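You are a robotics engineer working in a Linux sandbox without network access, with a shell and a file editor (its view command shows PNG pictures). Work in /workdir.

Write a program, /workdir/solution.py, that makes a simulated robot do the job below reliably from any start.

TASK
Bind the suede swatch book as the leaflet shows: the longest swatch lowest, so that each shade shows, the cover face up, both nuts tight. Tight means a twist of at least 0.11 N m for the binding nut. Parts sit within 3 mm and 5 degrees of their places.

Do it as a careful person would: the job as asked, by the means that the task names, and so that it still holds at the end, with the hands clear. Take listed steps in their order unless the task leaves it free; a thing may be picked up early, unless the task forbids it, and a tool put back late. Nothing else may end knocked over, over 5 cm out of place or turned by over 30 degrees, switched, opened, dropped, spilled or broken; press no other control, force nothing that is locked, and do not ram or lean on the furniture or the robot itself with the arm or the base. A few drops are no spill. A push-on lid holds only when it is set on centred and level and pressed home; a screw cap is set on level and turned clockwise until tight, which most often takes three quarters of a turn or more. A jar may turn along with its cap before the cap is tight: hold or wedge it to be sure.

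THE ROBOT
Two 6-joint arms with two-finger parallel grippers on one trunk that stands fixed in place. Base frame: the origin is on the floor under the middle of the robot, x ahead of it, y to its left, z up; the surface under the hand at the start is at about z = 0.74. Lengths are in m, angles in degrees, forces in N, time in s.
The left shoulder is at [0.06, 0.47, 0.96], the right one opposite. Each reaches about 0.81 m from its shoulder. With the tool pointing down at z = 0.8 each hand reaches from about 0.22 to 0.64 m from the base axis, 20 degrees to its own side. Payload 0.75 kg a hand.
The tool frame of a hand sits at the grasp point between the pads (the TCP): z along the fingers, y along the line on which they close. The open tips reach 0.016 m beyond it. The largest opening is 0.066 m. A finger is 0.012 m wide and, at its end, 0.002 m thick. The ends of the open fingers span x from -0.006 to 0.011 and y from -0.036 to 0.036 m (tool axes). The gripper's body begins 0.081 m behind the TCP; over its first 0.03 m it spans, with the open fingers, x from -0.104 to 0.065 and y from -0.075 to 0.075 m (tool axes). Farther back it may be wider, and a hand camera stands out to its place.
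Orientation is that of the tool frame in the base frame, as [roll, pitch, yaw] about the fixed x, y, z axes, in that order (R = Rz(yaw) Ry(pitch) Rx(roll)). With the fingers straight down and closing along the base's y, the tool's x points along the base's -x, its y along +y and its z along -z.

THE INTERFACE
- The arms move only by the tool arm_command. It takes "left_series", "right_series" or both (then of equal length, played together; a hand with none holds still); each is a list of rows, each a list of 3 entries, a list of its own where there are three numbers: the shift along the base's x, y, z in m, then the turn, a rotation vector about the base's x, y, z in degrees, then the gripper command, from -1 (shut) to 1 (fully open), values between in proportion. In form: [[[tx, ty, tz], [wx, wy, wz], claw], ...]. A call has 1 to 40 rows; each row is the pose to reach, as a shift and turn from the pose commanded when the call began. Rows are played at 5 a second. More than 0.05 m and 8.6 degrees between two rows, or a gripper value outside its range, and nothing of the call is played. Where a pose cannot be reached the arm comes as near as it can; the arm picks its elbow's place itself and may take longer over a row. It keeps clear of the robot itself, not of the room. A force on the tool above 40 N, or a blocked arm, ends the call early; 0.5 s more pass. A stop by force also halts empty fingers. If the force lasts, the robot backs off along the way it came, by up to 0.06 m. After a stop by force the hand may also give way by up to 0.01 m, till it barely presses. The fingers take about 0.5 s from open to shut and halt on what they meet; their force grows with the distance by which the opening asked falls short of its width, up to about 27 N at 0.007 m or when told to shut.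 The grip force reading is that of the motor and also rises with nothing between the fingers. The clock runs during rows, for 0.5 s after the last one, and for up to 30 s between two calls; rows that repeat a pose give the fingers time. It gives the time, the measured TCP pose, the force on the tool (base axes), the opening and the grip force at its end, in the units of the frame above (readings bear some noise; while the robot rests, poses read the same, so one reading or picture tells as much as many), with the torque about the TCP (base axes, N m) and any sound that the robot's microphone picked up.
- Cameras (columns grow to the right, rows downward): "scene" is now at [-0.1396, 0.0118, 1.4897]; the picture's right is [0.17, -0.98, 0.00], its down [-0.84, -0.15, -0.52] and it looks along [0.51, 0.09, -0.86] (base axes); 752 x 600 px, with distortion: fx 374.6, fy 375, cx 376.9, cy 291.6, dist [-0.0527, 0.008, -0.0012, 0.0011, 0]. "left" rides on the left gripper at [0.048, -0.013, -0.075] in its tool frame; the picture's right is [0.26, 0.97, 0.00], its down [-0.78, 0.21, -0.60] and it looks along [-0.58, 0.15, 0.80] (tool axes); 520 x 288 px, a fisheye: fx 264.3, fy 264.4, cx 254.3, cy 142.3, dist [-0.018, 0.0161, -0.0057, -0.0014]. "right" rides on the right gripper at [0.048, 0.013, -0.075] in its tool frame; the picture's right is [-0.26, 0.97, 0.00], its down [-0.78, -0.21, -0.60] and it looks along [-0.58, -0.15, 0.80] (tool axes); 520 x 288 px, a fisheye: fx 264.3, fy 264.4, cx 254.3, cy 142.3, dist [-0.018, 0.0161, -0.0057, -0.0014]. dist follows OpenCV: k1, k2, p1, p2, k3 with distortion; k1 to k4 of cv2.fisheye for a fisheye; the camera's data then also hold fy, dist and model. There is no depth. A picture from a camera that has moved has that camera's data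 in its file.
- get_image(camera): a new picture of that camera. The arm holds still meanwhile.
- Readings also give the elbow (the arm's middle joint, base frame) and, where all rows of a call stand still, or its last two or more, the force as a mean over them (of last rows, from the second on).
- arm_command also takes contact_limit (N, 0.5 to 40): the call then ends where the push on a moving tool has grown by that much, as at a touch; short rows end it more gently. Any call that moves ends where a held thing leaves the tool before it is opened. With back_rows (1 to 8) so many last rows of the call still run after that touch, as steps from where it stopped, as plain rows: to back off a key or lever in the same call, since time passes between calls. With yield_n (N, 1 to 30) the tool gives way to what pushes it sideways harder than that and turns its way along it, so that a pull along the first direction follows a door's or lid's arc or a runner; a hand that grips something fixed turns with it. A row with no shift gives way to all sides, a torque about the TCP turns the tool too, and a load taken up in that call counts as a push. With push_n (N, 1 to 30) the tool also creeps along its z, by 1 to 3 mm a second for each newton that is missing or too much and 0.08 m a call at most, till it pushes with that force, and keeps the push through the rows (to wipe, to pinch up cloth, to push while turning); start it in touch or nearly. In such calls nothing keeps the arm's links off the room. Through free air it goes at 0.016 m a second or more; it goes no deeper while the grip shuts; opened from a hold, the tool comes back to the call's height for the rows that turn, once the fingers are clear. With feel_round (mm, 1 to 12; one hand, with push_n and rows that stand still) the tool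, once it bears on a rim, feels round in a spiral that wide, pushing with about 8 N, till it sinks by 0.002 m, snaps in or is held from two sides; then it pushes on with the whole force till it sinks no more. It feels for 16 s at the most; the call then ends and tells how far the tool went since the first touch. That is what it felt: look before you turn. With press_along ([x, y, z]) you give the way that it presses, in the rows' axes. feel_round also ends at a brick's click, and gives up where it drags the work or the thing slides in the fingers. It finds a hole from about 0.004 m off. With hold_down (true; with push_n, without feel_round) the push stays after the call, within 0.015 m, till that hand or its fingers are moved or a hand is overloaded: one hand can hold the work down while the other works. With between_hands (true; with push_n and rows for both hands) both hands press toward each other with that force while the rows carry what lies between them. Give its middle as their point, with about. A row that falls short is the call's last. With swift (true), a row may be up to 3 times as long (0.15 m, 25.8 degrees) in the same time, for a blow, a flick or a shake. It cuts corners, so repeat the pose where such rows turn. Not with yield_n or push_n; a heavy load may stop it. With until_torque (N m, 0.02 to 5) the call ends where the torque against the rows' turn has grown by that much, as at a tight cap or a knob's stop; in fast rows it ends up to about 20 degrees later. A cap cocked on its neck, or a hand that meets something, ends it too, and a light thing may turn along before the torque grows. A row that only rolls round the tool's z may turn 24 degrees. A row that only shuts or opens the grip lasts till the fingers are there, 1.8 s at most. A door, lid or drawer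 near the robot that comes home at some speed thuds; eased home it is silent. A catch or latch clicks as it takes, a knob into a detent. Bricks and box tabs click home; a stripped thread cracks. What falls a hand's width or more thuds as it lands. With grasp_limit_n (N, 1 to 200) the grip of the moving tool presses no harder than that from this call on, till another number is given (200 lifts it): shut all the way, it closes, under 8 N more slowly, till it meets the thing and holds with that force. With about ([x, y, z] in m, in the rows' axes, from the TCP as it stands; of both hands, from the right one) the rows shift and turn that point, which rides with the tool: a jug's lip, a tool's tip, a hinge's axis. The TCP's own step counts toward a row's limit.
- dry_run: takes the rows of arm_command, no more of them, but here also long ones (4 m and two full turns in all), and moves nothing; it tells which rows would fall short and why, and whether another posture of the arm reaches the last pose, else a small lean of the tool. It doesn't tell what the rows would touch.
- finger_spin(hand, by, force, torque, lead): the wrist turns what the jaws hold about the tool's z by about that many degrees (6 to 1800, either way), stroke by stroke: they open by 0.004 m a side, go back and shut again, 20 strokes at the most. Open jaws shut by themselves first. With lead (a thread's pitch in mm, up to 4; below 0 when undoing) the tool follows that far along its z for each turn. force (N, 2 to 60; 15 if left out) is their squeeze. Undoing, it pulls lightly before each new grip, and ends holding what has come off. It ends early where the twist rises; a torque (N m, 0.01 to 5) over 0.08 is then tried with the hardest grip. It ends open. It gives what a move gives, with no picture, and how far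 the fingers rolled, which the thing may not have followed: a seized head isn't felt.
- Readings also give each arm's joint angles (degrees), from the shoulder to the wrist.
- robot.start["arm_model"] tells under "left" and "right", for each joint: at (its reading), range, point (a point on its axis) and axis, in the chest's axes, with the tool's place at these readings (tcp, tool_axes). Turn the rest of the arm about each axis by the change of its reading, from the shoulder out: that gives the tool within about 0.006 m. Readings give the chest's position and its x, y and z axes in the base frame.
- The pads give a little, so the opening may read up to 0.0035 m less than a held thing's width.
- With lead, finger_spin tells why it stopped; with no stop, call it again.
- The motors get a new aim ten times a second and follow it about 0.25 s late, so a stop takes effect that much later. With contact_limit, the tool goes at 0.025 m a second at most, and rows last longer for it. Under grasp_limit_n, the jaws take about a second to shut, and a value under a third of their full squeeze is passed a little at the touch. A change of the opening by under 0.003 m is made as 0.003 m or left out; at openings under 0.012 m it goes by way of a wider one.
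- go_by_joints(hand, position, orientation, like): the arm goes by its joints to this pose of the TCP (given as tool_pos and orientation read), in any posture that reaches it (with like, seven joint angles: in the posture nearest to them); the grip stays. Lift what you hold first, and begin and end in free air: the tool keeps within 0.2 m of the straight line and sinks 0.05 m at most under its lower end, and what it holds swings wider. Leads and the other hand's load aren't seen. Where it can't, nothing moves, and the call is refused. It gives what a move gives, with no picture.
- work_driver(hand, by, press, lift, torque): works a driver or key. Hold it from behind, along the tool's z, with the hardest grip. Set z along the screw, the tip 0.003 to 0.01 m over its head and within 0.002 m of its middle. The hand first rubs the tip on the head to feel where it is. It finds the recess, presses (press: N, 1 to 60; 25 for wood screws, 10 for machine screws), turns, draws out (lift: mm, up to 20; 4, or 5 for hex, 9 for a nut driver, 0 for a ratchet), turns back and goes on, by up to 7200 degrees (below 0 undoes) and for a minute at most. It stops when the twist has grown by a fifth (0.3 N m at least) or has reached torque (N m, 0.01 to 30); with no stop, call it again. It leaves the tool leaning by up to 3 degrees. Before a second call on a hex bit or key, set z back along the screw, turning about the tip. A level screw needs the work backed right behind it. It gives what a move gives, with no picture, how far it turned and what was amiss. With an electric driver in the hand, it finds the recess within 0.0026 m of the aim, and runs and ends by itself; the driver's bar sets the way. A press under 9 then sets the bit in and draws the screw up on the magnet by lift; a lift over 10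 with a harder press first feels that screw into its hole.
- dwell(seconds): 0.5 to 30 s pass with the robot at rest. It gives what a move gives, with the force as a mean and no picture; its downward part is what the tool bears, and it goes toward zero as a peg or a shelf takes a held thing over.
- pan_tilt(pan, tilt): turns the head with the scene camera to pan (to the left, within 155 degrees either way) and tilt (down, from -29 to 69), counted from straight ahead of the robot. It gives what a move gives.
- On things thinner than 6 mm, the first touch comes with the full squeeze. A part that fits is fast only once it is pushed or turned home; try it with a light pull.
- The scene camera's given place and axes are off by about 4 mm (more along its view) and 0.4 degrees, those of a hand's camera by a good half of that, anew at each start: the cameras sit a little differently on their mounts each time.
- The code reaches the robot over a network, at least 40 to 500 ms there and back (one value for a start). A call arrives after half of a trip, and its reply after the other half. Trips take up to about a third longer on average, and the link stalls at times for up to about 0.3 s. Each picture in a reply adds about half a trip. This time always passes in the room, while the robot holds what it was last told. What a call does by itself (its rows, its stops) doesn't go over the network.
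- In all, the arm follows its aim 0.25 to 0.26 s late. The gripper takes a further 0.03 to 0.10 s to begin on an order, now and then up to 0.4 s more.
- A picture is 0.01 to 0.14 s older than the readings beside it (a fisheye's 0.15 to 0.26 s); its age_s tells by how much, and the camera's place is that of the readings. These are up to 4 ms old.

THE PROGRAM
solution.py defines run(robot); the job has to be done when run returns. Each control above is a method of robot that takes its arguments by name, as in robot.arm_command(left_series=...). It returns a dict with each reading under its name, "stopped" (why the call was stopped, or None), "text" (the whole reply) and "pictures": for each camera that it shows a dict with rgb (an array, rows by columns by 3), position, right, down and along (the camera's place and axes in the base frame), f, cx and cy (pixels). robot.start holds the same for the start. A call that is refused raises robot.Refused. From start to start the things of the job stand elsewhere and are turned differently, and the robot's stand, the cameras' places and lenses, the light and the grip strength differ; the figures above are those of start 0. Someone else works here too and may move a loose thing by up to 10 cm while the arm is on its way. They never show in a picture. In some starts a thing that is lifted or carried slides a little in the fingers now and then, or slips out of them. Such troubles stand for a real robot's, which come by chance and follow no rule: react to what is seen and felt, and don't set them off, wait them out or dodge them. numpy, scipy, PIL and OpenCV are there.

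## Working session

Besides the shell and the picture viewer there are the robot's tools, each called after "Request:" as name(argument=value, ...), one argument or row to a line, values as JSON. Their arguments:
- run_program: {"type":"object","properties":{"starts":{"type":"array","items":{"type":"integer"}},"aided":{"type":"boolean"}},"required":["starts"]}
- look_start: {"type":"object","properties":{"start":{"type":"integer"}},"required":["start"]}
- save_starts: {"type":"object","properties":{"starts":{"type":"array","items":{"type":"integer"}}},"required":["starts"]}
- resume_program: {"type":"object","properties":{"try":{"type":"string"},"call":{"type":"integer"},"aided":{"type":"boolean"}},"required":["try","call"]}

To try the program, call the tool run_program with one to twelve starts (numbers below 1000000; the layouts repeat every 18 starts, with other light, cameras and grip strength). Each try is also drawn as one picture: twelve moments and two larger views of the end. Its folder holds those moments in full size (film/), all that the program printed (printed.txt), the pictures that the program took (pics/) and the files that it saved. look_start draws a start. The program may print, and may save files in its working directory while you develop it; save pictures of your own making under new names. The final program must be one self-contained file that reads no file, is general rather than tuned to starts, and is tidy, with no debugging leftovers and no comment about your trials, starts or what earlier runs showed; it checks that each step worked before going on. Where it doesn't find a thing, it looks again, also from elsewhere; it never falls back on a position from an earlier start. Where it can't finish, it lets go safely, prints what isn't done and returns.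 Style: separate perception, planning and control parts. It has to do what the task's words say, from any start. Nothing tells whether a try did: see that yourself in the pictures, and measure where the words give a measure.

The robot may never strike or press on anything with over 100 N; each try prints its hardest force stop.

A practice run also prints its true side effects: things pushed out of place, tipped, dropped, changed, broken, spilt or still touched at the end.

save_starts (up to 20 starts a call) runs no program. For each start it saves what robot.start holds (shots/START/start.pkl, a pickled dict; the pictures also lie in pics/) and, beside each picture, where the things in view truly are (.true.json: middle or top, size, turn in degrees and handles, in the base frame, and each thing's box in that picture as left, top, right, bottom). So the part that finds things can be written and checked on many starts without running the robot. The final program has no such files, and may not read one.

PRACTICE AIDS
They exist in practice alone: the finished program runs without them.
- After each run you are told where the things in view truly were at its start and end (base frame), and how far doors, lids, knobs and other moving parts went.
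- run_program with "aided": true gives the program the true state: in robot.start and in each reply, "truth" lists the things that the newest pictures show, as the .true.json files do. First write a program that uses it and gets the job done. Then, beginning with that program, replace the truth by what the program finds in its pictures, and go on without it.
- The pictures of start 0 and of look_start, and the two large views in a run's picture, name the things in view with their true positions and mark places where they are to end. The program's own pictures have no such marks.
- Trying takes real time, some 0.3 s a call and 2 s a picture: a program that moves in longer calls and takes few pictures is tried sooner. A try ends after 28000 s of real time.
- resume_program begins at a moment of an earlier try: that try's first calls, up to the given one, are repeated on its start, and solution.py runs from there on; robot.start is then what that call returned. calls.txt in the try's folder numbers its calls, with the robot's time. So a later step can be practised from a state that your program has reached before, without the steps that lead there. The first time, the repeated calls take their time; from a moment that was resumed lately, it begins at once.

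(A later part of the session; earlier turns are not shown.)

```bash
cd /workdir; cat src/h_plan.py
```

```text
# ======================================================================================
# Planning: what stands on the bench, and the room that a hand takes
# ======================================================================================

TIP = np.array([0.0047, 0, 0.0165])      # midway between the fingertips, in the tool's frame
CARRY_Z = MAT_Z + POST_HEIGHT + 0.03     # fingertips and loads travel at least this high
HOPELESS = 60.0                          # a plan that costs more isn't tried
STROKE = np.radians(310)                 # how far the wrist rolls at one go
SPARE = 0.016                            # the jaws open this much wider than what they take


class Block:
    """A box between two corners in a frame; lean shears it along x as it rises."""

    def __init__(self, frame, low, high, lean=0.0):
        self.frame, self.low, self.high, self.lean = frame, np.array(low), np.array(high), lean

    def clearance(self, points):
        local = apply(inverse(self.frame), points)
        local[..., 0] -= self.lean * local[..., 2]
        return np.maximum(self.low - local, local - self.high).max(-1)

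    def footprint(self):
        return apply(self.frame, lattice_of(*zip(self.low, self.high)))[:, :2]


ROBOT = Block(np.eye(4), (-1, -1, 0), (0.21, 1, 0.84))       # the arms keep their hands out of this


def flat_block(part, frame):
    return Block(frame, (part.head, -part.width / 2, -part.thick), (part.tail, part.width / 2, 0))


def flat_points(part):
    return lattice_of(np.linspace(part.head, part.tail, 13), np.linspace(-0.5, 0.5, 3) * part.width, [-part.thick])


def stand_under(part, frame):
    """The base and the two rails on which a part is laid out."""
    middle = levelled(frame @ shift(part.middle), MAT_Z)
    length, width, rail, gauge = (0.17, 0.04, 0.0055, 0.0135) if part is PLATE else (0.09, 0.075, 0.01, 0.028)
    rails = [Block(middle, (x - rail / 2, -width / 2, 0), (x + rail / 2, width / 2, part.rest - MAT_Z))
             for x in (-gauge, gauge)]
    return [Block(middle, (-length / 2, -width / 2, 0), (length / 2, width / 2, 0.006))] + rails


def finger_points(opening):
    rows = []
    for side in (-1, 1):
        near, far, outer, back = finger_corners(opening, side)
        edges = np.vstack([np.linspace(near, far, 3), np.linspace(near, outer, 6), np.linspace(far, back, 6)])
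        rows += [edges, edges + [0, side * 0.002, 0]]
    return np.vstack(rows)


BODY = np.vstack([lattice_of(np.linspace(-0.035, 0.035, 4), np.linspace(-0.075, 0.075, 8), [-0.075]),
                  lattice_of([-0.035, 0.035], [-0.075, 0.075], [-0.13]),
                  lattice_of(np.linspace(-0.11, -0.05, 4), [-0.025, 0, 0.025], [-0.081]),
                  lattice_of([-0.11, 0.065], [-0.025, 0.025], [-0.135, -0.072]),
                  lattice_of([-0.04, 0.04], [-0.04, 0.04], [-0.2])])
EXTREMES = np.array([[0, -0.035, 0.016], [0, 0.035, 0.016], [-0.11, 0, -0.072], [0.065, 0, -0.072],
                     [0, -0.08, -0.075], [0, 0.08, -0.075]])


def hand_points(arm):
    """Points all over the hand and the flat part that it may hold, in the tool's frame."""
    load = [apply(arm.held[1], flat_points(arm.held[0]))] if arm.held and arm.held[0] in PILE else []
    return np.vstack([BODY, finger_points(arm.width)] + load)


def forearm_frame(arm, tool):
    """A frame at the elbow, with z toward the wrist."""
    _, axes, points = arm.kin.chain(arm.calibration.joints(tool) + arm.calibration.values[:6])
    along = (points[3] - points[2]) / arm.kin.fore
    return arm.calibration.stand @ pose(np.stack([np.cross(axes[2], along), axes[2], along], 1), points[2])


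def arm_blocks(arm, tool):
    """Boxes round an arm from the elbow on, with its fingers shut."""
    return [Block(tool, (-0.02, -0.025, -0.08), (0.02, 0.025, 0.0)),
            Block(tool, (-0.11, -0.025, -0.135), (0.065, 0.025, -0.072)),
            Block(tool, (-0.035, -0.075, -0.135), (0.035, 0.075, -0.075)),
            Block(tool, (-0.04, -0.04, -arm.kin.hand - 0.03), (0.04, 0.04, -0.135)),
            Block(forearm_frame(arm, tool), (-0.035, -0.035, 0), (0.035, 0.035, arm.kin.fore))]


class Bench:
    """Where things are believed to be, in the world frame."""

    def __init__(self):
        self.leaflet = self.book = None
        self.top = BOARD
        self.loose = {}          # the frames of the flat parts that aren't in the book or in a hand
        self.nuts = []           # those of the nuts on the mat
        self.capped = {}         # for each post with a nut on, the height of that nut's underside in the book
        self.stands = {}         # the blocks on which each flat part was laid out
        self.holder = []         # the blocks of an arm that holds the book down

    @property
    def unbound(self):
        """The flat parts that are still to go into the book, in their order."""
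        return PILE[PILE.index(self.top) + 1:]

    @property
    def bare_posts(self):
        return [post for post in (0, 1) if post not in self.capped]

    def post_tip(self, post):
        return self.book @ shift(HOLE_X[post], 0, POST_HEIGHT)

    def note(self, part, frame):
        """Takes note of a thing that has been set down."""
        if part is BOARD:
            self.book = levelled(frame, MAT_Z)
        elif part is NUT:
            self.nuts.append(shift(*frame[:2, 3], MAT_Z))
        else:
            self.loose[part] = frame

    def forget(self, nut):
        self.nuts = [other for other in self.nuts if other is not nut]

    def add_to_book(self, part, book):
        self.top, self.book = part, book
        self.loose.pop(part, None)

    def with_holder(self, blocks):
        bench = copy.copy(self)
        bench.holder = blocks
        return bench

    def shift_all_but_book(self, offset):
        self.leaflet = offset @ self.leaflet
        self.loose = {part: offset @ frame for part, frame in self.loose.items()}
        self.nuts = [offset @ nut for nut in self.nuts]
        for blocks in self.stands.values():
            for block in blocks:
                block.frame = offset @ block.frame

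    def tall_blocks(self):
        wide, high = LEAFLET_SIZE
        return [Block(self.leaflet, (-0.005, -wide / 2, 0), (0.14, wide / 2, high), LEAFLET_LEAN),
                Block(self.leaflet, (0.135, -1, 0), (1, 1, 1))] + self.holder

    def book_blocks(self):
        """The posts first, then the pile."""
        if self.book is None:
            return []
        pile = PILE[:PILE.index(self.top) + 1]
        posts = Block(self.book, (HOLE_X[0] - 0.009, -0.009, 0), (HOLE_X[1] + 0.009, 0.009, POST_HEIGHT + 0.005))
        return [posts] + [flat_block(part, self.book @ shift(z=top_of(part))) for part in pile]

    def blocks(self, without=None, book=True):
        """Everything that a hand must keep clear of, but for one flat part or nut."""
        blocks = self.tall_blocks() + [block for stand in self.stands.values() for block in stand]
        blocks += [flat_block(part, frame) for part, frame in self.loose.items() if part is not without]
        blocks += [Block(nut, (-0.01, -0.01, 0), (0.01, 0.01, NUT_HEIGHT)) for nut in self.nuts if nut is not without]
        return blocks + (self.book_blocks() if book else [])

    def bears(self, stand):
        """Whether a flat part lies over a stand."""
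        return any(stand[0].clearance(levelled(frame @ shift(part.middle), MAT_Z)[:3, 3][None])[0] < 0.02
                   for part, frame in self.loose.items())

    def floor_under(self, part, frame):
        """The height of what a flat part would rest on, were it set down where frame is."""
        middle = apply(frame, [[part.middle, 0, 0]])
        blocks = [block for stand in self.stands.values() for block in stand[:1]]
        over_stand = any(block.clearance(middle * [1, 1, 0] + [0, 0, MAT_Z + 0.003])[0] < 0 for block in blocks)
        return part.rest if over_stand else MAT_Z

    def on_table(self, points):
        """Which points lie among the things that are known to stand on the table."""
        known = [block for stand in self.stands.values() for block in stand] + self.book_blocks()
        hull = cv2.convexHull(np.vstack([block.footprint() for block in known]).astype(np.float32))[:, 0]
        edges, spokes = np.roll(hull, -1, 0) - hull, points[..., None, :2] - hull
        inside = (edges[:, 0] * spokes[..., 1] - edges[:, 1] * spokes[..., 0]) / np.linalg.norm(edges, axis=1)
        return inside.min(-1) > -0.015


def clearance(blocks, points):
    """The least room between some blocks and each set of points."""
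    low, high = points.reshape(-1, 3).min(0), points.reshape(-1, 3).max(0)
    room = np.full(points.shape[:-2], 0.05)
    for block in blocks:
        corners = block.footprint()
        if (corners.min(0) < high[:2] + 0.05).all() and (corners.max(0) > low[:2] - 0.05).all():
            room = np.minimum(room, block.clearance(points).min(-1))
    return room


# ======================================================================================
# Planning: grasps, places and ways
# ======================================================================================

def over(value, easy, scale):
    return (np.maximum(value - easy, 0) / scale) ** 2


def hand_pose(x, y, z, yaw, lean=0.0, cant=0.0):
    """The tool's pose for fingertips at x, y, z, with the camera toward yaw and the hand leaning away from it."""
    x, y, z, yaw, lean, cant = np.broadcast_arrays(x, y, z, yaw, lean, cant)
    rotation = about(2, yaw) @ about(0, cant) @ about(1, -lean) @ np.diag([1.0, -1, -1])
    return pose(rotation, np.stack([x, y, z], -1)) @ shift(*-TIP)


def raised(tools):
    """The poses lifted, if need be, to the height at which the hand travels."""
    return pose(position=np.maximum(CARRY_Z - (tools @ shift(*TIP))[..., 2, 3:], 0) * [0, 0, 1]) @ tools


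def posture_cost(arm, tools):
    """What a stretched arm, a straight wrist, a joint near its limit and a hand near the robot cost."""
    joints = arm.calibration.joints(tools)
    stretch, margin = arm.kin.stretch(joints + arm.calibration.values[:6]), arm.kin.margin(joints)
    cost = over(stretch, 0.5, 0.045) + over(-joints[..., 4], -0.8, 0.25) + over(-margin, -0.25, 0.1)
    room = ROBOT.clearance(apply(tools, EXTREMES)).min(-1)
    cost += over(-room, -0.02, 0.01)
    cost += sum(8 * np.exp(-((joints - bad) ** 2).sum(-1) / 0.3 ** 2) for bad in arm.shunned)
    return np.where((stretch < 0.594) & (margin > 0.1) & (joints[..., 4] > 0.33) & (room > 0), cost, np.inf)


def crowding_cost(blocks, tools, opening):
    body, fingers = apply(tools, BODY), apply(tools, finger_points(opening))
    room = np.minimum(clearance(blocks, body), body[..., 2].min(-1) - MAT_Z)
    return (over(-room, -0.015, 0.006) + over(-clearance(blocks, fingers), -0.004, 0.0018)
            + over(-fingers[..., 2].min(-1), -MAT_Z, 0.0004))


def flat_grasps(part, places=None, shallow=(0, 1), cants=(0,)):
    """Grasps across a flat part by its edges, in the part's frame, and how little each is liked.

    The fingertips of a shallow grasp stay clear of what the part lies on. Those that hold the plate
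    may reach only a little below it, for they come down on the cover.
    """
    if part is PLATE:
        places, cants = [0], (0, -6, 6, -12, 12)
    elif places is None:
        places = np.arange(-0.024, min(part.tail - 0.015, 0.065), 0.004)
    leans = np.radians([-10, 0, 10, 20, 25, 30, 35])
    x, yaw, lean, cant, shallow = lattice_of(places, [0, np.pi], leans, np.radians(cants), shallow).T
    skew, corner = np.abs(np.sin(cant)) * part.width / 2, 0.005 * np.abs(np.sin(lean))
    depth = np.where(shallow, -0.0004 - corner, 0.0016 - corner if part is PLATE else 0.0012 + 0.4 * skew)
    cost = (((lean - 0.38) / 0.4) ** 2 + over(lean, 0.53, 0.05) + (cant / 0.15) ** 2 + over(skew, 0, 0.001)
            + (x / 0.05) ** 2 + ((x - part.middle) / 0.09) ** 2 + over(-x * np.cos(yaw), 0.015, 0.02) + 3 * shallow)
    able = (shallow == 0) | (cant == 0)
    return hand_pose(x, 0, -part.thick - depth, yaw, lean, cant)[able], cost[able]


def best_transfer(bench, arms, part, frame, goal, book=True, cants=(0,)):
    """The cheapest (cost, arm, grasp) that takes a flat part from frame to goal, where the book may be in the way."""
    grasps, liking = flat_grasps(part, cants=cants)
    opening, best = part.width + SPARE, (np.inf, None, None)
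    here, there = bench.blocks(part, book=part is not BOARD), bench.blocks(part, book=book)
    for arm in arms:
        cost = liking + 0.5 * posture_cost(arm, frame @ grasps) + posture_cost(arm, goal @ grasps)
        able = np.isfinite(cost)
        if able.any():
            cost[able] += (crowding_cost(here, frame @ grasps[able], opening)
                           + crowding_cost(there, goal @ grasps[able], opening))
            best = min(best, (cost.min(), arm, grasps[np.argmin(cost)]), key=lambda option: option[0])
    return best


def seat_of(book, part):
    """Where a part is let go on the posts: a little above its place, for the fingertips reach below it."""
    return book @ shift(z=top_of(part) + 0.005)


def best_binding(bench, arms, part, frame):
    """The cheapest (cost, arm, grasp, frame) that takes a flat part to the posts; the plate fits either way round."""
    ends = [frame, part.reversed(frame)] if part is PLATE else [frame]
    options = [(*best_transfer(bench, arms, part, end, seat_of(bench.book, part), book=False), end) for end in ends]
    return options[0] if options[0][0] < 10 else min(options, key=lambda option: option[0])


def free_frames(bench, part, book=True):
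    """Frames in which a flat part could lie on the mat with room to spare, and how much room."""
    x, y, yaw = lattice_of(np.arange(0.27, 0.56, 0.012), np.arange(-0.2, 0.4, 0.012), np.arange(24) * np.pi / 12).T
    frames = flat_pose(x, y, MAT_Z + part.thick, yaw)
    frames = frames[bench.on_table(apply(frames, part.corners())).all(1)]
    points = apply(frames, flat_points(part) + [0, 0, 0.002])
    room = clearance([Block(block.frame, block.low - [0, 0, 0.03], block.high + [0, 0, 0.03], block.lean)
                      for block in bench.blocks(part, book)], points)
    return frames[room > 0.012], room[room > 0.012]


def free_stands(bench, part):
    """Frames in which a flat part could lie on an empty stand of its kind."""
    empty = [stand[0].frame for owner, stand in bench.stands.items()
             if (owner is PLATE) == (part is PLATE) and not bench.bears(stand)]
    return [spot @ flat_pose(0, 0, part.rest - MAT_Z + part.thick, yaw) @ shift(-part.middle)
            for spot in empty for yaw in (0, np.pi)]


def best_staging(bench, arms, part, frame):
    """(arm, grasp, goal) that sets a flat part down where it can be taken to the posts from, or None."""
    on_mat, _ = free_frames(bench, part)
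    grasps, liking = flat_grasps(part, [0.0], [1])
    reach = sum(np.minimum((liking + posture_cost(arm, on_mat[:, None] @ grasps)).min(1), 50) for arm in arms)
    best, least = None, HOPELESS
    for goal in free_stands(bench, part) + list(on_mat[np.argsort(reach)[:60:4]]):
        cost, arm, grasp = best_transfer(bench, arms, part, frame, goal, cants=(0, -6, 6))
        if cost < least:
            cost += best_binding(bench, arms, part, goal)[0]
            if cost < least:
                best, least = (arm, grasp, goal), cost
    return best


def best_viewpoints(bench, arms, place):
    """An arm, and two poses of it for looks down at a place from unlike sides; or None."""
    yaw, lean = lattice_of(np.arange(12) * np.pi / 6, [0.35, 0.0, -0.3]).T
    off = 0.067 - 0.09 * lean
    tools = hand_pose(place[0] + off * np.cos(yaw), place[1] + off * np.sin(yaw), CARRY_Z + 0.02, yaw, lean)
    eyes = (tools @ arms[0].calibration.mount)[:, :3, 3]
    alike = over(-np.linalg.norm(eyes - eyes[:, None], axis=2), -0.07, 0.015)
    single = crowding_cost(bench.blocks(), tools, Arm.OPENING) + over(-lean, -0.35, 0.3)
    costs = np.array([posture_cost(arm, tools) + single for arm in arms])
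    pairs = 1.01 * costs[:, :, None] + costs[:, None, :] + alike
    arm, first, second = np.unravel_index(np.argmin(pairs), pairs.shape)
    return (arms[arm], tools[[first, second]]) if np.isfinite(pairs.min()) else None


def side_viewpoint(bench, arm, over_posts):
    """A tool pose near the one given, from which the camera sees both posts past the fingers and their load."""
    x, y, z, yaw = lattice_of(np.arange(-0.075, 0.076, 0.015), np.arange(-0.105, 0.106, 0.015), [0.03, 0.05, 0.07],
                              np.radians([0, -30, 30, -60, 60])).T
    tools = bench.book @ flat_pose(x, y, z, yaw) @ inverse(bench.book) @ over_posts
    into_camera = inverse(tools @ arm.calibration.mount) @ bench.book
    low = top_of(bench.top)

    def hidden(points):
        return 1 - arm.last_view.shows(arm.last_view.image_of(apply(into_camera, points)), 5).mean(1)
    around_posts = lattice_of([-0.031, -0.015, 0.015, 0.031], [-0.008, 0.008], [(low + POST_HEIGHT) / 2, POST_HEIGHT])
    edges = lattice_of(np.linspace(-0.04, 0.05, 7), [-0.026, 0.026], [low])
    swing = np.abs(arm.calibration.joints(tools) - arm.calibration.joints(over_posts)).max(1)
    cost = (30 * hidden(around_posts) + 6 * hidden(edges) + (x ** 2 + y ** 2 + z ** 2) / 0.1 ** 2 + yaw ** 2
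            + 0.3 * posture_cost(arm, tools) + over(swing, 1.4, 0.05) + 3 * ~bench.on_table(tools[:, :3, 3]))
    best = np.argsort(cost)[:200]
    halfway = bench.book @ flat_pose(x / 2, y / 2, z / 2, yaw / 2)[best] @ inverse(bench.book) @ over_posts
    room = np.minimum(*(clearance(bench.tall_blocks(), apply(way, hand_points(arm))) for way in (tools[best], halfway)))
    return tools[best[np.argmin(cost[best] + over(-room, -0.025, 0.005))]]


def way_between(arm, start, end, winding, pull_in, rise, count=41):
    """Tool poses along which the wrist swings round the shoulder while the hand keeps its lean."""
    s = np.linspace(0, 1, count)
    bulge = np.sin(np.pi * s)
    headings = [np.arctan2(tool[1, 1], tool[0, 1]) for tool in (start, end)]
    leans = [about(2, -heading) @ tool[:3, :3] for heading, tool in zip(headings, (start, end))]
    sweep = wrap(headings[1] - headings[0]) + 2 * np.pi * winding
    easing = Rotation.from_rotvec(s[:, None] * turn_of(leans[1] @ leans[0].T)).as_matrix()
    rotations = about(2, headings[0] + s * sweep) @ easing @ leans[0]
    first, last = (complex(*(tool[:3, 3] - arm.kin.hand * tool[:3, 2] - arm.kin.shoulder)[:2]) for tool in (start, end))
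    wrist = ((abs(first) + s * (abs(last) - abs(first)) - pull_in * bulge)
             * np.exp(1j * (np.angle(first) + s * np.angle(last / first))))
    places = np.stack([wrist.real, wrist.imag, 0 * s], 1) + arm.kin.shoulder + arm.kin.hand * rotations[:, :, 2]
    places[:, 2] = start[2, 3] + s * (end[2, 3] - start[2, 3]) + rise * bulge
    return pose(rotations, places)


def best_way(bench, arm, end):
    """Joints along a way through free air to the given tool pose, or None."""
    points, best, least = hand_points(arm), None, np.inf
    for winding, pull_in, rise in lattice_of([0, -1, 1], [0, 0.06, 0.13, -0.06], [0.01, 0.06, 0.14]):
        tools = way_between(arm, arm.tool, end, winding, pull_in, rise)
        joints = arm.calibration.joints(tools)
        if np.abs(np.diff(joints, axis=0)).max() > 0.6 or arm.kin.margin(joints[3:]).min() < 0.02:
            continue
        room = np.minimum(clearance(bench.tall_blocks() + bench.book_blocks()[:1], apply(tools, points)),
                          ROBOT.clearance(apply(tools, EXTREMES)).min(-1))
        wanted = np.minimum(0.025, min(room[0], room[-1]) + 0.04 * np.sin(np.linspace(0, np.pi, len(room))))
        cost = over(wanted - room, 0, 0.004).max() + 8 * abs(pull_in) + 8 * rise + over(-joints[:, 4].min(), -0.5, 0.2)
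        if arm.held:
            cost += 3 * np.mean(~bench.on_table(tools[:, :3, 3]))
        if cost < least:
            best, least = joints, cost
    return best
```

```bash
cd /workdir; cat runs/060_*/printed.txt runs/064_*/printed.txt | grep -v "at t=" | cut -c1-100 | sed 's/row [0-9]*//; s/left\|right//g' | sort | uniq -c | sort -rn; grep -h -B2 "SETBACK the book is not" runs/06[1-5]_*/trace.txt | grep -v "SETBACK\|^--" | cut -c1-120 | paste - - | cut -c1-200 | head -50
```

```text
     18 The book is bound and both nuts are tight.
      5 Setback: the  arm did not finish its move: stopped in  ( hand): the held thing  the
      4 Setback: the nut has moved.
      4 Setback: the  arm did not finish its move:  hand out of reach, approached as far as the arm 
      3 Setback: the nut is not where it was.
      3 Setback: the nut does not go onto the post.
      3 Setback: the binding plate is not seen in the book.
      3 Setback: the  arm did not finish its move: stopped in  ( hand): the held thing  t
      1 solution.py:2423: RuntimeWarning: divide by zero encountered in scalar divide
      1 Setback: the fingers do not get down beside the front cover.
      1 Setback: the book is not where it was.
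      1 Setback: the blue swatch is out of reach.
      1 Setback: the  arm did not finish its move: stopped in  ( hand): the force on the tool 
      1 OverflowError: cannot convert float infinity to integer
      1 Not done: the nut on post 1 is not tight; the nut on post 2 is not tight.
      1 ", line 2648, in run
      1   for _ in range(int(0.011 / advance)):
      1   File "solution.py", line 2736, in persist
      1   File "solution.py", line 2694, in g
      1   File "solution.py", line 2640, in do
      1   File "solution.py", line 2621, in _persist
      1   File "solution.py", line 2607, in _fasten
      1   File "solution.py", line 2423, in tighten
      1     ~~~~~~~~~~~~~~~~~^^^^^^^^^^^^
      1     ~~~~~~^^
      1     ~~~~^^^^^^^^^^^^
      1     try: r=f(self,*a,**k)
      1     step(*arguments)
      1     self.nuts.tighten(hold, post)
      1     return _persist(self,step,*a)
      1     job.do()
      1     if not self._persist(*step):
      1     for _ in range(int(0.011 / advance)):
      1            ~~~~~~~~~~~~~^^^^^^^
      1            ~^^^^^^^^^^^^^
      1                    ~~~^^^^^^^^^^^^^^^^^
      1 
 -> _enter_post False	  find_book v170 binding plate NONE 0.93 0.26 nan nan nan nan
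  view 163 not fixed	  find_book v163 binding plate NONE 0.44 0.79 0.42 0.34 nan nan
start_on_post	  find_book v189 binding plate NONE 0.82 0.79 nan nan nan nan
start_on_post	  find_book v200 binding plate NONE 0.28 0.38 0.39 0.08 nan 0.20
 -> _enter_post False	  find_book v161 binding plate NONE 0.83 0.36 nan nan nan nan
 -> _enter_post False	  find_book v148 binding plate NONE 0.93 0.72 nan nan nan nan
start_on_post	  find_book v163 binding plate NONE 0.06 0.10 0.08 0.12 0.14 0.23
start_on_post	  find_book v178 binding plate NONE 0.10 0.11 0.16 0.12 0.19 0.16
start_on_post	  find_book v233 binding plate NONE 0.92 0.79 nan nan nan nan
 -> _enter_post False	  find_book v116 binding plate NONE 0.91 0.78 nan nan nan nan
    glide z14.5 [ 1.4  0.7 -1.6 -0.5  0.4 -0.2] F [-0.2 -2.4  5.5]	  find_book v129 binding plate NONE 0.91 0.70 0.39 nan nan nan
    glide z14.5 [ 0.2  0.2 -1.0 -0.1  0.0  0.3] F [-1.5 -4.1  7.0]	  find_book v136 binding plate NONE 0.88 0.71 0.39 nan nan nan
    glide z14.5 [ 1.4 -0.6 -1.1  0.2  0.5  0.1] F [-6.1 -6.4  7.1]	  find_book v143 binding plate NONE 0.88 0.72 0.38 nan nan nan
    glide z14.5 [ 1.3  1.2 -1.3 -0.4  0.1 -0.2] F [-3.6 -4.7  7.1]	  find_book v150 binding plate NONE 0.92 0.71 0.38 nan nan nan
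    glide z14.5 [ 0.3 -1.4 -0.9  0.3  0.2 -0.2] F [-5.3 -6.6  5.6]	  find_book v157 binding plate NONE 0.89 0.73 0.39 nan nan nan
    glide z14.5 [ 0.2  0.1 -1.4 -0.0 -0.0 -0.0] F [-3.5 -4.0  5.1]	  find_book v164 binding plate NONE 0.93 0.73 0.21 nan nan nan
start_on_post	  find_book v164 binding plate NONE 0.78 0.75 nan nan nan nan
start_on_post	  find_book v175 binding plate NONE 0.42 0.25 0.48 0.19 nan 0.30
 -> _enter_post False	  find_book v112 binding plate NONE 0.11 0.27 0.18 0.02 0.15 0.32
 -> _enter_post False	  find_book v133 binding plate NONE 0.94 0.71 nan nan nan nan
 -> _enter_post False	  find_book v113 binding plate NONE 0.28 0.19 0.47 0.00 0.12 0.14
```

```bash
cd /workdir; grep -l "v189 binding plate NONE\|v233 binding plate NONE" runs/*/trace.txt; grep -h -A1 "^start_on_post" runs/06[1-5]_*/trace.txt | grep find_book | awk '{print $(NF-5),$(NF-4),$(NF-3),$(NF-2),$(NF-1),$NF}' | column -c 200; cat src/c_fit.py; cat src/i_plan_nuts.py | sed -n 1,140p
```

```text
runs/063_start227/trace.txt
runs/065_start208/trace.txt


# ======================================================================================
# Perception: fitting the outlines of known shapes to pictures
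# ======================================================================================

def stroke(start, end, outward, group, weight=1.0, spacing=0.002):
    """Points along a straight edge. A row holds place, direction, outward side, weight and group."""
    start, end = np.asarray(start, float), np.asarray(end, float)
    length = np.linalg.norm(end - start)
    count = max(3, int(length / spacing))
    places = start + (end - start) * ((np.arange(count) + 0.5) / count)[:, None]
    return np.hstack([places, np.tile([*(end - start) / length, *outward, weight, group], (count, 1))])


def arc(centre, radius, angles, group, weight=1.0, hole=False):
    """Points along a level circle, in the form that stroke gives."""
    out = np.stack([np.cos(angles), np.sin(angles), 0 * angles], 1)
    return np.hstack([np.asarray(centre) + radius * out, np.cross([0, 0, 1], out), -out if hole else out,
                      np.tile([weight, group], (len(angles), 1))])


def cylinder(eye, centre, radius, top, foot, group):
    """The outline of an upright cylinder as it is seen from eye."""
    toward = np.arctan2(eye[1] - centre[1], eye[0] - centre[0])
    half = np.arccos(min(1.0, radius / np.hypot(eye[0] - centre[0], eye[1] - centre[1])))
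    count = int(10 + 1400 * radius)
    rows = [arc((*centre, top), radius, toward + np.linspace(half, 2 * np.pi - half, count), group)]
    if half > 0.6:
        for angle in (toward - half, toward + half):
            out = np.array([np.cos(angle), np.sin(angle), 0])
            rows.append(stroke((*centre, foot) + radius * out, (*centre, top) + radius * out, out, group))
    return np.vstack(rows)


def nearest_edges(view, pixels, normals, span):
    """How far along its normal each pixel's likeliest edge lies, and how clear that edge is (0 to 1)."""
    offsets = np.arange(-span - 1, span + 1.01, 0.5)
    line = pixels[:, None] + normals[:, None] * offsets[:, None]
    side = normals[:, None, ::-1] * [0.8, -0.8]
    profile = (view.sample(line - side) + view.sample(line) + view.sample(line + side)) / 3
    slope = np.linalg.norm(profile[:, 2:] - profile[:, :-2], axis=2)
    before, here, after = slope[:, :-2], slope[:, 1:-1], slope[:, 2:]
    contrast = here / (profile[:, 2:-2].mean(2) + 40)
    clear = contrast ** 2 / (contrast ** 2 + 0.06 ** 2) * ((here >= before) & (here > after))
    offsets = offsets[2:-2]
    best = np.arange(len(pixels)), np.argmax(clear * contrast ** 0.35 * np.exp(-(offsets / span) ** 2), 1)
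    fine = 0.25 * (after - before)[best] / np.maximum((2 * here - before - after)[best], 1e-6)
    return offsets[best[1]] + np.clip(fine, -0.25, 0.25), clear[best]


class Fit:
    """The pose at which a shape's outline agrees best with some views.

    outline(eye) gives the rows of the outline seen from eye, in the shape's frame; spread
    is how far the pose may be off along and about the axes of that frame.
    """

    def __init__(self, views, outline, guess, spread, spans=(6, 4, 3, 2, 2)):
        self.frame = guess
        prior = np.diag(1 / np.asarray(spread, float) ** 2)
        for span in spans:
            found = [self._matches(view, outline, span) for view in views]
            slopes, misses, clear, weights, groups = (np.concatenate(part) for part in zip(*found))
            off, step = gap(inverse(guess) @ self.frame, np.eye(4)), np.zeros(6)
            for scale in (span, span / 2, span / 4, span / 4):
                trust = weights * clear / (1 + ((misses - slopes @ step) / scale) ** 2) ** 2 / 0.5 ** 2
                step = np.linalg.solve((slopes.T * trust) @ slopes + prior, (slopes.T * trust) @ misses - prior @ off)
            self.frame = self.frame @ nudged(np.eye(4), step)
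        self.groups = groups.astype(int)
        self.agree = clear * np.exp(-((misses - slopes @ step) / 0.9) ** 2)

    def _matches(self, view, outline, span):
        rows = outline(apply(inverse(self.frame), view.pose[:3, 3]))
        rows = rows[view.shows(view.pixels(apply(self.frame, rows[:, :3])), span + 1)]
        places, tiny = rows[:, :3], 1e-5
        pixels = view.pixels(apply(self.frame, places))
        beside = [view.pixels(apply(self.frame, places + tiny * axis)) for axis in np.eye(3)]
        moved = (np.stack(beside, 2) - pixels[..., None]) / tiny
        normals = np.einsum('nij,nj->ni', moved, rows[:, 3:6])[:, ::-1] * [1, -1]
        normals /= np.linalg.norm(normals, axis=1, keepdims=True) + 1e-9
        slope = np.einsum('ni,nij->nj', normals, moved)
        outward = np.where((slope * rows[:, 6:9]).sum(1, keepdims=True) < 0, -1, 1)
        misses, clear = nearest_edges(view, pixels, normals * outward, span)
        return np.hstack([slope, np.cross(places, slope)]) * outward, misses, clear, rows[:, 9], rows[:, 10]

    def support(self, *groups):
        """The share of the visible points of these groups that lie on a clear edge; NaN if too few show."""
        chosen = np.isin(self.groups, groups) if groups else np.ones(len(self.groups), bool)
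        return float(self.agree[chosen].mean()) if chosen.sum() >= 4 else np.nan


def contrast_along(view, outline, guess, steps, reach):
    """For each step away from guess, how unlike the colours are that the outline parts there."""
    rows = outline(apply(inverse(guess), view.pose[:3, 3]))
    rows = rows[np.argsort(rows[:, 10], kind='stable')][::1 + len(rows) // 160]
    centre = view.pixels(apply(guess, rows[:, :3]))
    normals = (view.pixels(apply(guess, rows[:, :3] + 1e-5 * rows[:, 3:6])) - centre)[:, ::-1] * [1, -1]
    normals *= reach / (np.linalg.norm(normals, axis=1, keepdims=True) + 1e-12)
    pixels = view.pixels(apply(guess @ steps, rows[:, :3]))
    first, second = view.sample(pixels + normals), view.sample(pixels - normals)
    contrast = np.linalg.norm(first - second, axis=2) / ((first + second).mean(2) / 2 + 40)
    seen = view.shows(pixels) * rows[:, 9]
    return (seen * contrast / (contrast + 0.2)).sum(1) / (seen.sum(1) + 0.1 * rows[:, 9].sum())


def likeliest(views, outline, guess, steps, reach=2.5):
    """The frame, of those that lie the given steps from guess, at which the outline stands out the most."""
    return guess @ steps[np.argmax(sum(contrast_along(view, outline, guess, steps, reach) for view in views))]


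def steps_within(x=0.0, y=0.0, z=0.0, yaw=0.0, nod=0.0, pitch=0.001, lever=0.06):
    """A lattice of frames: shifts, turns about z and nods about y."""
    def ticks(most, tick):
        return np.arange(-np.floor(most / tick + 1e-6), most / tick + 1e-6) * tick
    angle = pitch / lever
    steps = lattice_of(*(ticks(most, pitch) for most in (x, y, z)), ticks(yaw, angle), ticks(nod, 2 * angle))
    return pose(about(2, steps[:, 3]) @ about(1, steps[:, 4]), steps[:, :3])


# ======================================================================================
# Planning: the nuts, and a place for the book at which all of the job can be done
# ======================================================================================

UPRIGHT = np.diag([1.0, -1, -1])         # the axes of a hand that points straight down


def upright_cost(arm, places):
    """The cost of a hand that points straight down at the given places, whichever way it's rolled."""
    outward = np.arctan2(*(places - arm.kin.shoulder)[..., 1::-1].T).T
    return np.minimum(*(posture_cost(arm, pose(about(2, outward + yaw) @ UPRIGHT, places)) for yaw in (0, np.pi)))


def at_roll(arm, frame, point, roll):
    """The frame turned about its z so that the hand which brings point there has the given roll."""
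    frames = frame @ pose(about(2, np.arange(180) * np.pi / 90))
    return frames[np.argmin(np.abs(arm.calibration.joints(frames @ inverse(point))[:, 5] - roll))]


def swept_points(arm, tip):
    """Rolls of an upright hand over a post's tip, and points of that hand and its forearm for each."""
    tools = tip @ pose(about(2, np.arange(36) * np.pi / 18) @ UPRIGHT, (0, 0, 0.012))
    rolls = arm.calibration.joints(tools)[:, 5]
    order = [index for index in np.argsort(rolls) if abs(rolls[index]) <= STROKE / 2]
    forearm = apply(forearm_frame(arm, tools[order[0]]),
                    lattice_of([-0.035, 0.035], [-0.035, 0.035], np.linspace(0, arm.kin.fore, 8)))
    return rolls[order], np.array([np.vstack([apply(tools[index], BODY), forearm]) for index in order])


def free_stroke(blocks, rolls, points):
    """The first and the last roll of the longest clockwise stroke that keeps clear of the blocks."""
    room = np.minimum(clearance(blocks, points), clearance(blocks, points + [0, 0, 0.03]))
    edges = np.flatnonzero(np.diff(np.concatenate([[0], room > 0.015, [0]]))).reshape(-1, 2)
    low, high = max(edges, key=lambda run: run[1] - run[0], default=(0, 1))
    return rolls[high - 1], rolls[low]


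def holding_poses():
    """Poses, in the book's frame, of shut fingers on a swatch's tail, and how little each is liked."""
    yaw, lean, cant = np.radians(lattice_of(np.arange(0, 360, 22.5), [-35, -20, 0, 20, 30], [-30, 0, 30])).T
    z = top_of(SWATCHES[1]) + 0.005 * np.abs(np.sin(lean))
    return hand_pose(SWATCHES[1].tail - 0.006, 0, z, yaw, lean, cant), (lean / 0.7) ** 2 + (cant / 0.5) ** 2


def best_hold(bench, arms, post):
    """The cheapest way for one arm to hold the book down while the other turns a nut on a post."""
    poses, liking = holding_poses()
    tools, best = bench.book @ poses, SimpleNamespace(cost=np.inf)
    crowding = crowding_cost(bench.blocks(book=False) + bench.book_blocks()[:1], tools, 0)
    for turner, holder in (arms, arms[::-1]):
        costs = (liking + crowding + 0.5 * posture_cost(holder, tools)
                 + 3 * upright_cost(turner, bench.post_tip(post)[None, :3, 3] + [0, 0, 0.015]))
        if costs.min() == np.inf:
            continue
        rolls, points = swept_points(turner, bench.post_tip(post))
        for index in np.argsort(costs):
            if costs[index] >= best.cost:
                break
            blocks = arm_blocks(holder, tools[index])
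            first, last = free_stroke(bench.tall_blocks() + blocks, rolls, points)
            cost = costs[index] + over(last - first, -STROKE, 1.5) + over(last - first, -2.3, 0.15)
            if cost < best.cost and first - last > 0.7:
                best = SimpleNamespace(cost=cost, turner=turner, holder=holder, pose=poses[index], blocks=blocks,
                                       first=first, last=last)
    return best


def nut_grasps(lean):
    """Grasps of a nut from all round, in its frame. An upright hand has the nut close to its own axis."""
    yaw, off = np.arange(24) * np.pi / 12, 0 if lean else 0.003
    return hand_pose(off * np.cos(yaw), off * np.sin(yaw), 0.002 + 0.005 * abs(np.sin(lean)), yaw, lean)


def nut_viewpoint(tools):
    """A hand that leans toward its camera has to back off from a grasp to see what it's going to take."""
    return raised(tools @ pose(position=(tools[..., 2, :1] < -0.1) * [0, 0, -0.09]))


def reaching_cost(arm, tools):
    """What the postures cost in which a nut is taken or set down, and from which it's seen before."""
    return 0.5 * posture_cost(arm, tools) + 0.1 * posture_cost(arm, nut_viewpoint(tools))


def best_nut_grasp(bench, arm, nut, lean=0.0, without=None):
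    """The cheapest (cost, grasp) of a nut that stands on the mat."""
    grasps = nut_grasps(lean)
    cost = (reaching_cost(arm, nut @ grasps) + (lean / 0.5) ** 2 + over(-lean, 0.2, 0.2)
            + crowding_cost(bench.blocks(nut if without is None else without), nut @ grasps, NUT.width + SPARE))
    if bench.holder:
        cost += np.max([crowding_cost(bench.holder, shift(z=height) @ nut @ grasps, NUT.width + SPARE)
                        for height in (0.02, 0.04, 0.06, 0.08)], 0) * 3
    return cost.min(), grasps[np.argmin(cost)]


def free_places(bench, nut):
    """Places on the mat where a nut could stand, and what the lack of room round each costs."""
    places = lattice_of(np.arange(0.28, 0.56, 0.015), np.arange(-0.2, 0.42, 0.015), [MAT_Z])
    room = clearance(bench.blocks(nut), places[:, None] + [0, 0, 0.003])
    free = bench.on_table(places) & (room > 0.03)
    return places[free], over(-room[free], -0.045, 0.01)


def nut_spots(bench, hold, nut):
    """Free frames on the mat from which the turning arm can take a nut while the book is held, with their costs."""
    places, tightness = free_places(bench, nut)
    able = np.isfinite(upright_cost(hold.turner, places + [0, 0, 0.02]))
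    held = bench.with_holder(hold.blocks)
    spots = [(cost + best_nut_grasp(held, hold.turner, shift(*place), without=nut)[0], shift(*place))
             for place, cost in zip(places[able], tightness[able])]
    return sorted(spots, key=lambda spot: spot[0])


def best_nut_staging(bench, arms, hold, nut):
    """The cheapest (cost, arm, grasp, goal) that brings a nut within reach of the turning arm."""
    best, spots = (np.inf, None, None, None), nut_spots(bench, hold, nut)
    for arm in arms:
        for lean in np.radians([0, 15, 30, -20, -40]):
            taking, grasp = best_nut_grasp(bench, arm, nut, lean)
            for again, spot in spots:
                cost = taking + again + np.linalg.norm((spot - nut)[:2, 3]) / 0.15
                if cost < best[0] and np.isfinite(posture_cost(arm, spot @ nut_grasps(lean))).any():
                    placing, last = best_nut_grasp(bench, arm, spot, lean, without=nut)
                    if cost + placing < best[0]:
                        best = cost + placing, arm, grasp, spot @ last @ inverse(grasp)
    return best


def end_viewpoint(bench, arms, nut):
    """An arm, and a pose of it for a look at one end of a nut that lies on its side; or None."""
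    yaws = lattice_of([0, np.pi], [-0.4, 0, 0.4]).sum(1)
    tools = nut @ hand_pose(0.085 * np.cos(yaws), 0.085 * np.sin(yaws), CARRY_Z - MAT_Z, yaws)
    costs = np.array([posture_cost(arm, tools) for arm in arms]) + crowding_cost(bench.blocks(), tools, Arm.OPENING)
    arm, index = np.unravel_index(np.argmin(costs), costs.shape)
    return (arms[arm], tools[index]) if np.isfinite(costs.min()) else None


def tipping_grasps(height, yaws, lean):
    """Grasps across the middle of a nut, which is at the given height over a level frame."""bash: column: command not found
```

```bash
cd /workdir; grep -h -A1 "^start_on_post" runs/06[1-5]_*/trace.txt | grep find_book | awk '{print $(NF-5),$(NF-4),$(NF-3),$(NF-2),$(NF-1),$NF}' | paste -d'|' - - - - -; grep -n "def book_outline" -A22 src/d_shapes.py; grep -n "def hide_fingers" -A32 src/*.py | cut -d- -f3-; grep -n "def shows" -A10 src/b_camera.py
```

```text
0.77 0.80 0.41 0.82 0.41 0.64|0.74 0.64 0.89 0.74 nan 0.22|0.71 0.65 0.85 0.77 nan 0.25|0.61 0.88 0.71 0.93 0.63 0.74|0.86 0.74 0.53 0.94 nan 0.48
0.92 0.87 0.82 0.91 0.52 0.67|0.93 0.87 0.91 0.89 0.59 0.74|0.92 0.89 0.89 0.90 0.68 0.82|0.63 0.65 0.76 0.95 0.38 0.28|0.89 0.78 0.41 0.95 nan 0.49
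0.68 0.93 0.66 0.73 0.46 0.72|0.69 0.87 0.94 0.66 0.70 0.57|0.85 0.81 0.81 0.91 nan 0.51|0.91 0.82 0.78 0.87 0.44 0.55|0.56 0.89 0.74 0.75 0.53 0.43
0.57 0.86 0.71 0.77 0.55 0.51|0.82 0.79 nan nan nan nan|0.28 0.38 0.39 0.08 nan 0.20|0.86 0.77 0.44 0.66 nan 0.52|0.69 0.89 0.68 0.95 0.39 0.73
0.87 0.83 0.77 0.93 nan 0.39|0.91 0.73 0.80 0.81 0.34 0.41|0.75 0.60 0.93 0.76 nan 0.18|0.82 0.57 0.40 0.73 0.27 0.46|0.81 0.65 0.79 0.68 nan 0.21
0.70 0.76 0.77 0.97 0.51 0.70|0.69 0.75 0.63 0.97 nan 0.38|0.90 0.86 0.93 0.72 0.49 0.44|0.90 0.75 0.86 0.71 nan 0.13|0.93 0.72 0.68 0.91 0.46 0.43
0.56 0.75 0.59 0.83 nan 0.43|0.63 0.92 0.88 0.74 0.41 0.42|0.75 0.75 0.85 0.79 nan 0.26|0.81 0.81 0.86 0.75 nan 0.38|0.72 0.83 0.79 0.94 0.34 0.58
0.72 0.65 0.65 0.87 nan 0.29|0.86 0.87 0.91 0.75 0.55 0.75|0.66 0.71 0.72 0.81 nan 0.59|0.57 0.91 0.90 0.72 0.52 0.57|0.87 0.82 0.53 0.82 nan 0.40
0.72 0.67 0.76 0.74 0.56 0.47|0.06 0.10 0.08 0.12 0.14 0.23|0.10 0.11 0.16 0.12 0.19 0.16|0.92 0.79 nan nan nan nan|0.90 0.91 0.64 0.90 0.56 0.67
0.73 0.92 0.72 0.78 0.39 0.59|0.78 0.75 nan nan nan nan|0.42 0.25 0.48 0.19 nan 0.30|0.87 0.78 0.46 0.69 nan 0.41|0.59 0.63 0.83 0.95 0.58 0.55
0.96 0.87 0.42 0.89 0.55 0.67|0.84 0.90 0.36 0.72 nan 0.50|0.90 0.94 0.79 0.70 0.39 0.58|0.90 0.81 0.83 0.75 0.56 0.66|
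97:def book_outline(top, posts):
98-    """The outline of the book and of its bare posts, in the frame of the part that lies uppermost."""
99-    def outline(eye):
100-        rows = [top.sides(eye)] + [post_outline(post, POST_HEIGHT - top_of(top), eye) for post in posts]
101-        if top is PLATE:
102-            rows.append(COVER.sides(eye + [0, 0, PLATE.thick]))
103-            rows[-1][:, 2] -= PLATE.thick
104-        return np.vstack(rows)
105-    return outline
106-
107-
108-def leaflet_outline(eye):
109-    """The leaflet, in a frame at the middle of its foot with x to the back."""
110-    (wide, high), back = LEAFLET_SIZE, LEAFLET_SIZE[1] * LEAFLET_LEAN
111-    a, b, c, d = (0, wide / 2, 0), (back, wide / 2, high), (back, -wide / 2, high), (0, -wide / 2, 0)
112-    return np.vstack([stroke(a, b, (0, 1, 0), 0, 1, 0.012), stroke(b, c, (0, 0, 1), 1, 1, 0.012),
113-                      stroke(d, c, (0, -1, 0), 2, 1, 0.012)])
114-
115-
116-def nut_outline(eye):
117-    """A nut, in a frame at the middle of its underside."""
118-    toward = np.arctan2(eye[1], eye[0])
119-    half = np.arccos(min(1.0, NUT_RADIUS / np.hypot(eye[0], eye[1])))
src/d_shapes.py:161:def hide_fingers(view, tool, opening):
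    reach = np.linspace(0, 1, 10)[:, None]
    for side in (-1, 1):
        near, far, outer, back = finger_corners(opening, side)
        rim = np.vstack([near + 2.6 * (outer - near) * reach[::-1], far + 2.4 * (back - far) * reach])
        pixels = view.pixels(apply(tool, rim))
        wide = pixels[0] + 600 * (pixels[0] - pixels[1]) / np.linalg.norm(pixels[0] - pixels[1])
        shape = np.vstack([pixels, pixels[-1] + [0, 600], wide]).round().astype(np.int32)
        cv2.fillPoly(view.hidden, [shape], 255)
        cv2.polylines(view.hidden, [shape], True, 255, 3)
    view.fingers = view.hidden.copy()


def hide_load(view, part, frame):
    if part is NUT:
        rim = nut_outline(apply(inverse(frame), view.pose[:3, 3]))[:, :3]
    else:
        corners = part.corners()
        rim = np.vstack([np.linspace(a, b, 12) for a, b in zip(corners, np.roll(corners, -1, 0))])
    shape = view.pixels(apply(frame, rim)).round().astype(np.int32)
    cv2.fillPoly(view.hidden, [shape], 255)
    cv2.polylines(view.hidden, [shape], True, 255, 7)
73:    def shows(self, pixels, border=2):
74-        """Which pixels lie in the picture and clear of what is known to be in the way."""
75-        height, width = self.hidden.shape
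76-        u, v = pixels[..., 0], pixels[..., 1]
77-        inside = (u > border) & (u < width - 1 - border) & (v > border) & (v < height - 1 - border)
78-        return inside & (self.sample(pixels, self.hidden) == 0)
79-
80-
81-def grid_lines(rgb):
82-    """Points on thin dark lines over a pale ground: their pixels, directions and strengths."""
83-    level = np.log(cv2.GaussianBlur(rgb.astype(np.float32).mean(2), (0, 0), 0.9) + 4)
```

```bash
cd /workdir; sed -n 1,96p src/d_shapes.py | grep -n "LEFT_EDGE, RIGHT_EDGE, " ; cat > dev/t86.py <<'E'
import glob,numpy as np
R=[];N=[]
for f in sorted(glob.glob('/workdir/runs/0[56]*/trace.txt')):
    for l in open(f):
        if 'find_book' in l and 'binding plate' in l:
            s=[float(x) for x in l.split()[-6:]]
            (N if 'NONE' in l else R).append((s,f[14:26],l.strip()))
a=np.array([r[0] for r in R]); print(len(a))
lo=np.nanmean(a[:,:2],1); en=np.nanmean(a[:,2:4],1)
print(np.nanpercentile(lo,[0,.2,.5,1,5,50]),np.nanpercentile(en,[0,.2,.5,1,5,50]),np.isnan(en).sum())
for i in np.argsort(lo)[:8]: print(R[i][1:])
print()
for i in np.argsort(en)[:8]: print(R[i][1:])
print()
for n in N: print(n[1:])
E
python dev/t86.py
```

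```text
16:LEFT_EDGE, RIGHT_EDGE, HEAD_EDGE, TAIL_EDGE, FIRST, SECOND = range(6)      # the last two: holes or posts
1506
[0.445  0.4551 0.48   0.49   0.53   0.6375] [0.405 0.42  0.425 0.44  0.485 0.62 ] 0
('058_start12/', 'find_book v167 binding plate [ 0.6  0.5  0.0  0.0  0.0 -1.0] 0.30 0.59 0.68 0.91 nan 0.30')
('055_start6/t', 'find_book v220 binding plate [-0.8  0.3  0.0  0.0  0.0 -0.0] 0.36 0.54 0.60 0.86 nan 0.52')
('059_start209', 'find_book v209 binding plate [ 0.1  0.5  0.0  0.0  0.0 -0.1] 0.27 0.63 0.90 0.49 0.35 0.42')
('059_start209', 'find_book v194 binding plate [-0.6 -1.8  0.0  0.0  0.0  0.5] 0.30 0.61 0.85 0.58 0.37 0.41')
('055_start6/t', 'find_book v138 binding plate [-0.6  4.0  0.0  0.0  0.0 -1.0] 0.57 0.36 0.51 0.75 0.43 0.42')
('058_start11/', 'find_book v359 binding plate [ 0.1  0.7  0.0  0.0  0.0 -0.4] 0.36 0.57 0.28 0.69 nan nan')
('059_start205', 'find_book v127 binding plate [ 0.5 -0.3  0.0  0.0  0.0 -0.6] 0.44 0.52 0.59 0.83 nan 0.42')
('058_start11/', 'find_book v367 binding plate [ 0.2  0.1  0.0  0.0  0.0 -0.1] 0.39 0.57 0.28 0.74 nan nan')

('058_start15/', 'find_book v148 binding plate [ 0.0 -1.0  0.0  0.0  0.0  0.4] 0.69 0.68 0.43 0.38 nan nan')
('058_start15/', 'find_book v146 binding plate [-0.6 -3.2  0.0  0.0  0.0  1.4] 0.53 0.66 0.41 0.41 nan nan')
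('052_start2/t', 'find_book v195 binding plate [-0.2 -1.2  0.0  0.0  0.0  1.0] 0.41 0.70 0.32 0.51 nan nan')
('052_start2/t', 'find_book v197 binding plate [0.2 0.3 0.0 0.0 0.0 0.0] 0.42 0.66 0.30 0.54 nan nan')
('064_start236', 'find_book v126 binding plate [ 0.0 -0.0  0.0  0.0  0.0  0.2] 0.42 0.73 0.40 0.44 nan 0.54')
('063_start224', 'find_book v201 binding plate [ 1.1 -4.6  0.0  0.0  0.0  2.1] 0.59 0.50 0.19 0.65 nan nan')
('063_start224', 'find_book v199 binding plate [ 1.1 -0.4  0.0  0.0  0.0 -0.3] 0.40 0.60 0.22 0.63 nan nan')
('064_start236', 'find_book v120 binding plate [ 0.3 -0.4  0.0  0.0  0.0  0.5] 0.43 0.68 0.37 0.48 nan 0.60')

('055_start7/t', 'find_book v156 binding plate NONE 0.87 0.73 0.46 nan nan nan')
('055_start7/t', 'find_book v161 binding plate NONE 0.76 0.77 0.51 nan nan nan')
('055_start7/t', 'find_book v166 binding plate NONE 0.47 0.71 0.44 nan nan nan')
('055_start7/t', 'find_book v171 binding plate NONE 0.63 0.73 0.25 nan nan nan')
('055_start7/t', 'find_book v176 binding plate NONE 0.77 0.71 0.47 nan nan nan')
('063_start222', 'find_book v170 binding plate NONE 0.93 0.26 nan nan nan nan')
('063_start223', 'find_book v163 binding plate NONE 0.44 0.79 0.42 0.34 nan nan')
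('063_start227', 'find_book v189 binding plate NONE 0.82 0.79 nan nan nan nan')
('063_start227', 'find_book v200 binding plate NONE 0.28 0.38 0.39 0.08 nan 0.20')
('064_start239', 'find_book v161 binding plate NONE 0.83 0.36 nan nan nan nan')
('065_start208', 'find_book v148 binding plate NONE 0.93 0.72 nan nan nan nan')
('065_start208', 'find_book v152 binding plate NONE 0.09 0.34 0.61 0.49 nan nan')
('065_start208', 'find_book v154 binding plate NONE 0.45 0.09 0.12 0.09 nan nan')
('065_start208', 'find_book v163 binding plate NONE 0.06 0.10 0.08 0.12 0.14 0.23')
('065_start208', 'find_book v167 binding plate NONE 0.13 0.30 0.20 0.55 nan nan')
('065_start208', 'find_book v169 binding plate NONE 0.48 0.09 0.11 0.09 nan nan')
('065_start208', 'find_book v178 binding plate NONE 0.10 0.11 0.16 0.12 0.19 0.16')
('065_start208', 'find_book v182 binding plate NONE 0.10 0.33 0.58 0.50 nan nan')
('065_start208', 'find_book v184 binding plate NONE 0.46 0.09 0.09 0.09 nan nan')
('065_start208', 'find_book v192 binding plate NONE 0.16 0.44 0.57 0.48 nan nan')
('065_start208', 'find_book v194 binding plate NONE 0.45 0.08 0.08 0.10 nan nan')
('065_start208', 'find_book v202 binding plate NONE 0.08 0.36 0.58 0.50 nan nan')
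('065_start208', 'find_book v204 binding plate NONE 0.45 0.08 0.10 0.11 nan nan')
('065_start208', 'find_book v212 binding plate NONE 0.13 0.46 0.57 0.45 nan nan')
('065_start208', 'find_book v214 binding plate NONE 0.43 0.08 0.14 0.09 nan nan')
('065_start208', 'find_book v222 binding plate NONE 0.09 0.33 0.20 0.50 nan nan')
('065_start208', 'find_book v224 binding plate NONE 0.42 0.09 0.13 0.09 nan nan')
('065_start208', 'find_book v233 binding plate NONE 0.92 0.79 nan nan nan nan')
('065_start222', 'find_book v116 binding plate NONE 0.91 0.78 nan nan nan nan')
('065_start222', 'find_book v129 binding plate NONE 0.91 0.70 0.39 nan nan nan')
('065_start222', 'find_book v136 binding plate NONE 0.88 0.71 0.39 nan nan nan')
('065_start222', 'find_book v143 binding plate NONE 0.88 0.72 0.38 nan nan nan')
('065_start222', 'find_book v150 binding plate NONE 0.92 0.71 0.38 nan nan nan')
('065_start222', 'find_book v157 binding plate NONE 0.89 0.73 0.39 nan nan nan')
('065_start222', 'find_book v164 binding plate NONE 0.93 0.73 0.21 nan nan nan')
('065_start227', 'find_book v164 binding plate NONE 0.78 0.75 nan nan nan nan')
('065_start227', 'find_book v175 binding plate NONE 0.42 0.25 0.48 0.19 nan 0.30')
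('065_start233', 'find_book v112 binding plate NONE 0.11 0.27 0.18 0.02 0.15 0.32')
('065_start236', 'find_book v133 binding plate NONE 0.94 0.71 nan nan nan nan')
('065_start239', 'find_book v113 binding plate NONE 0.28 0.19 0.47 0.00 0.12 0.14')
```

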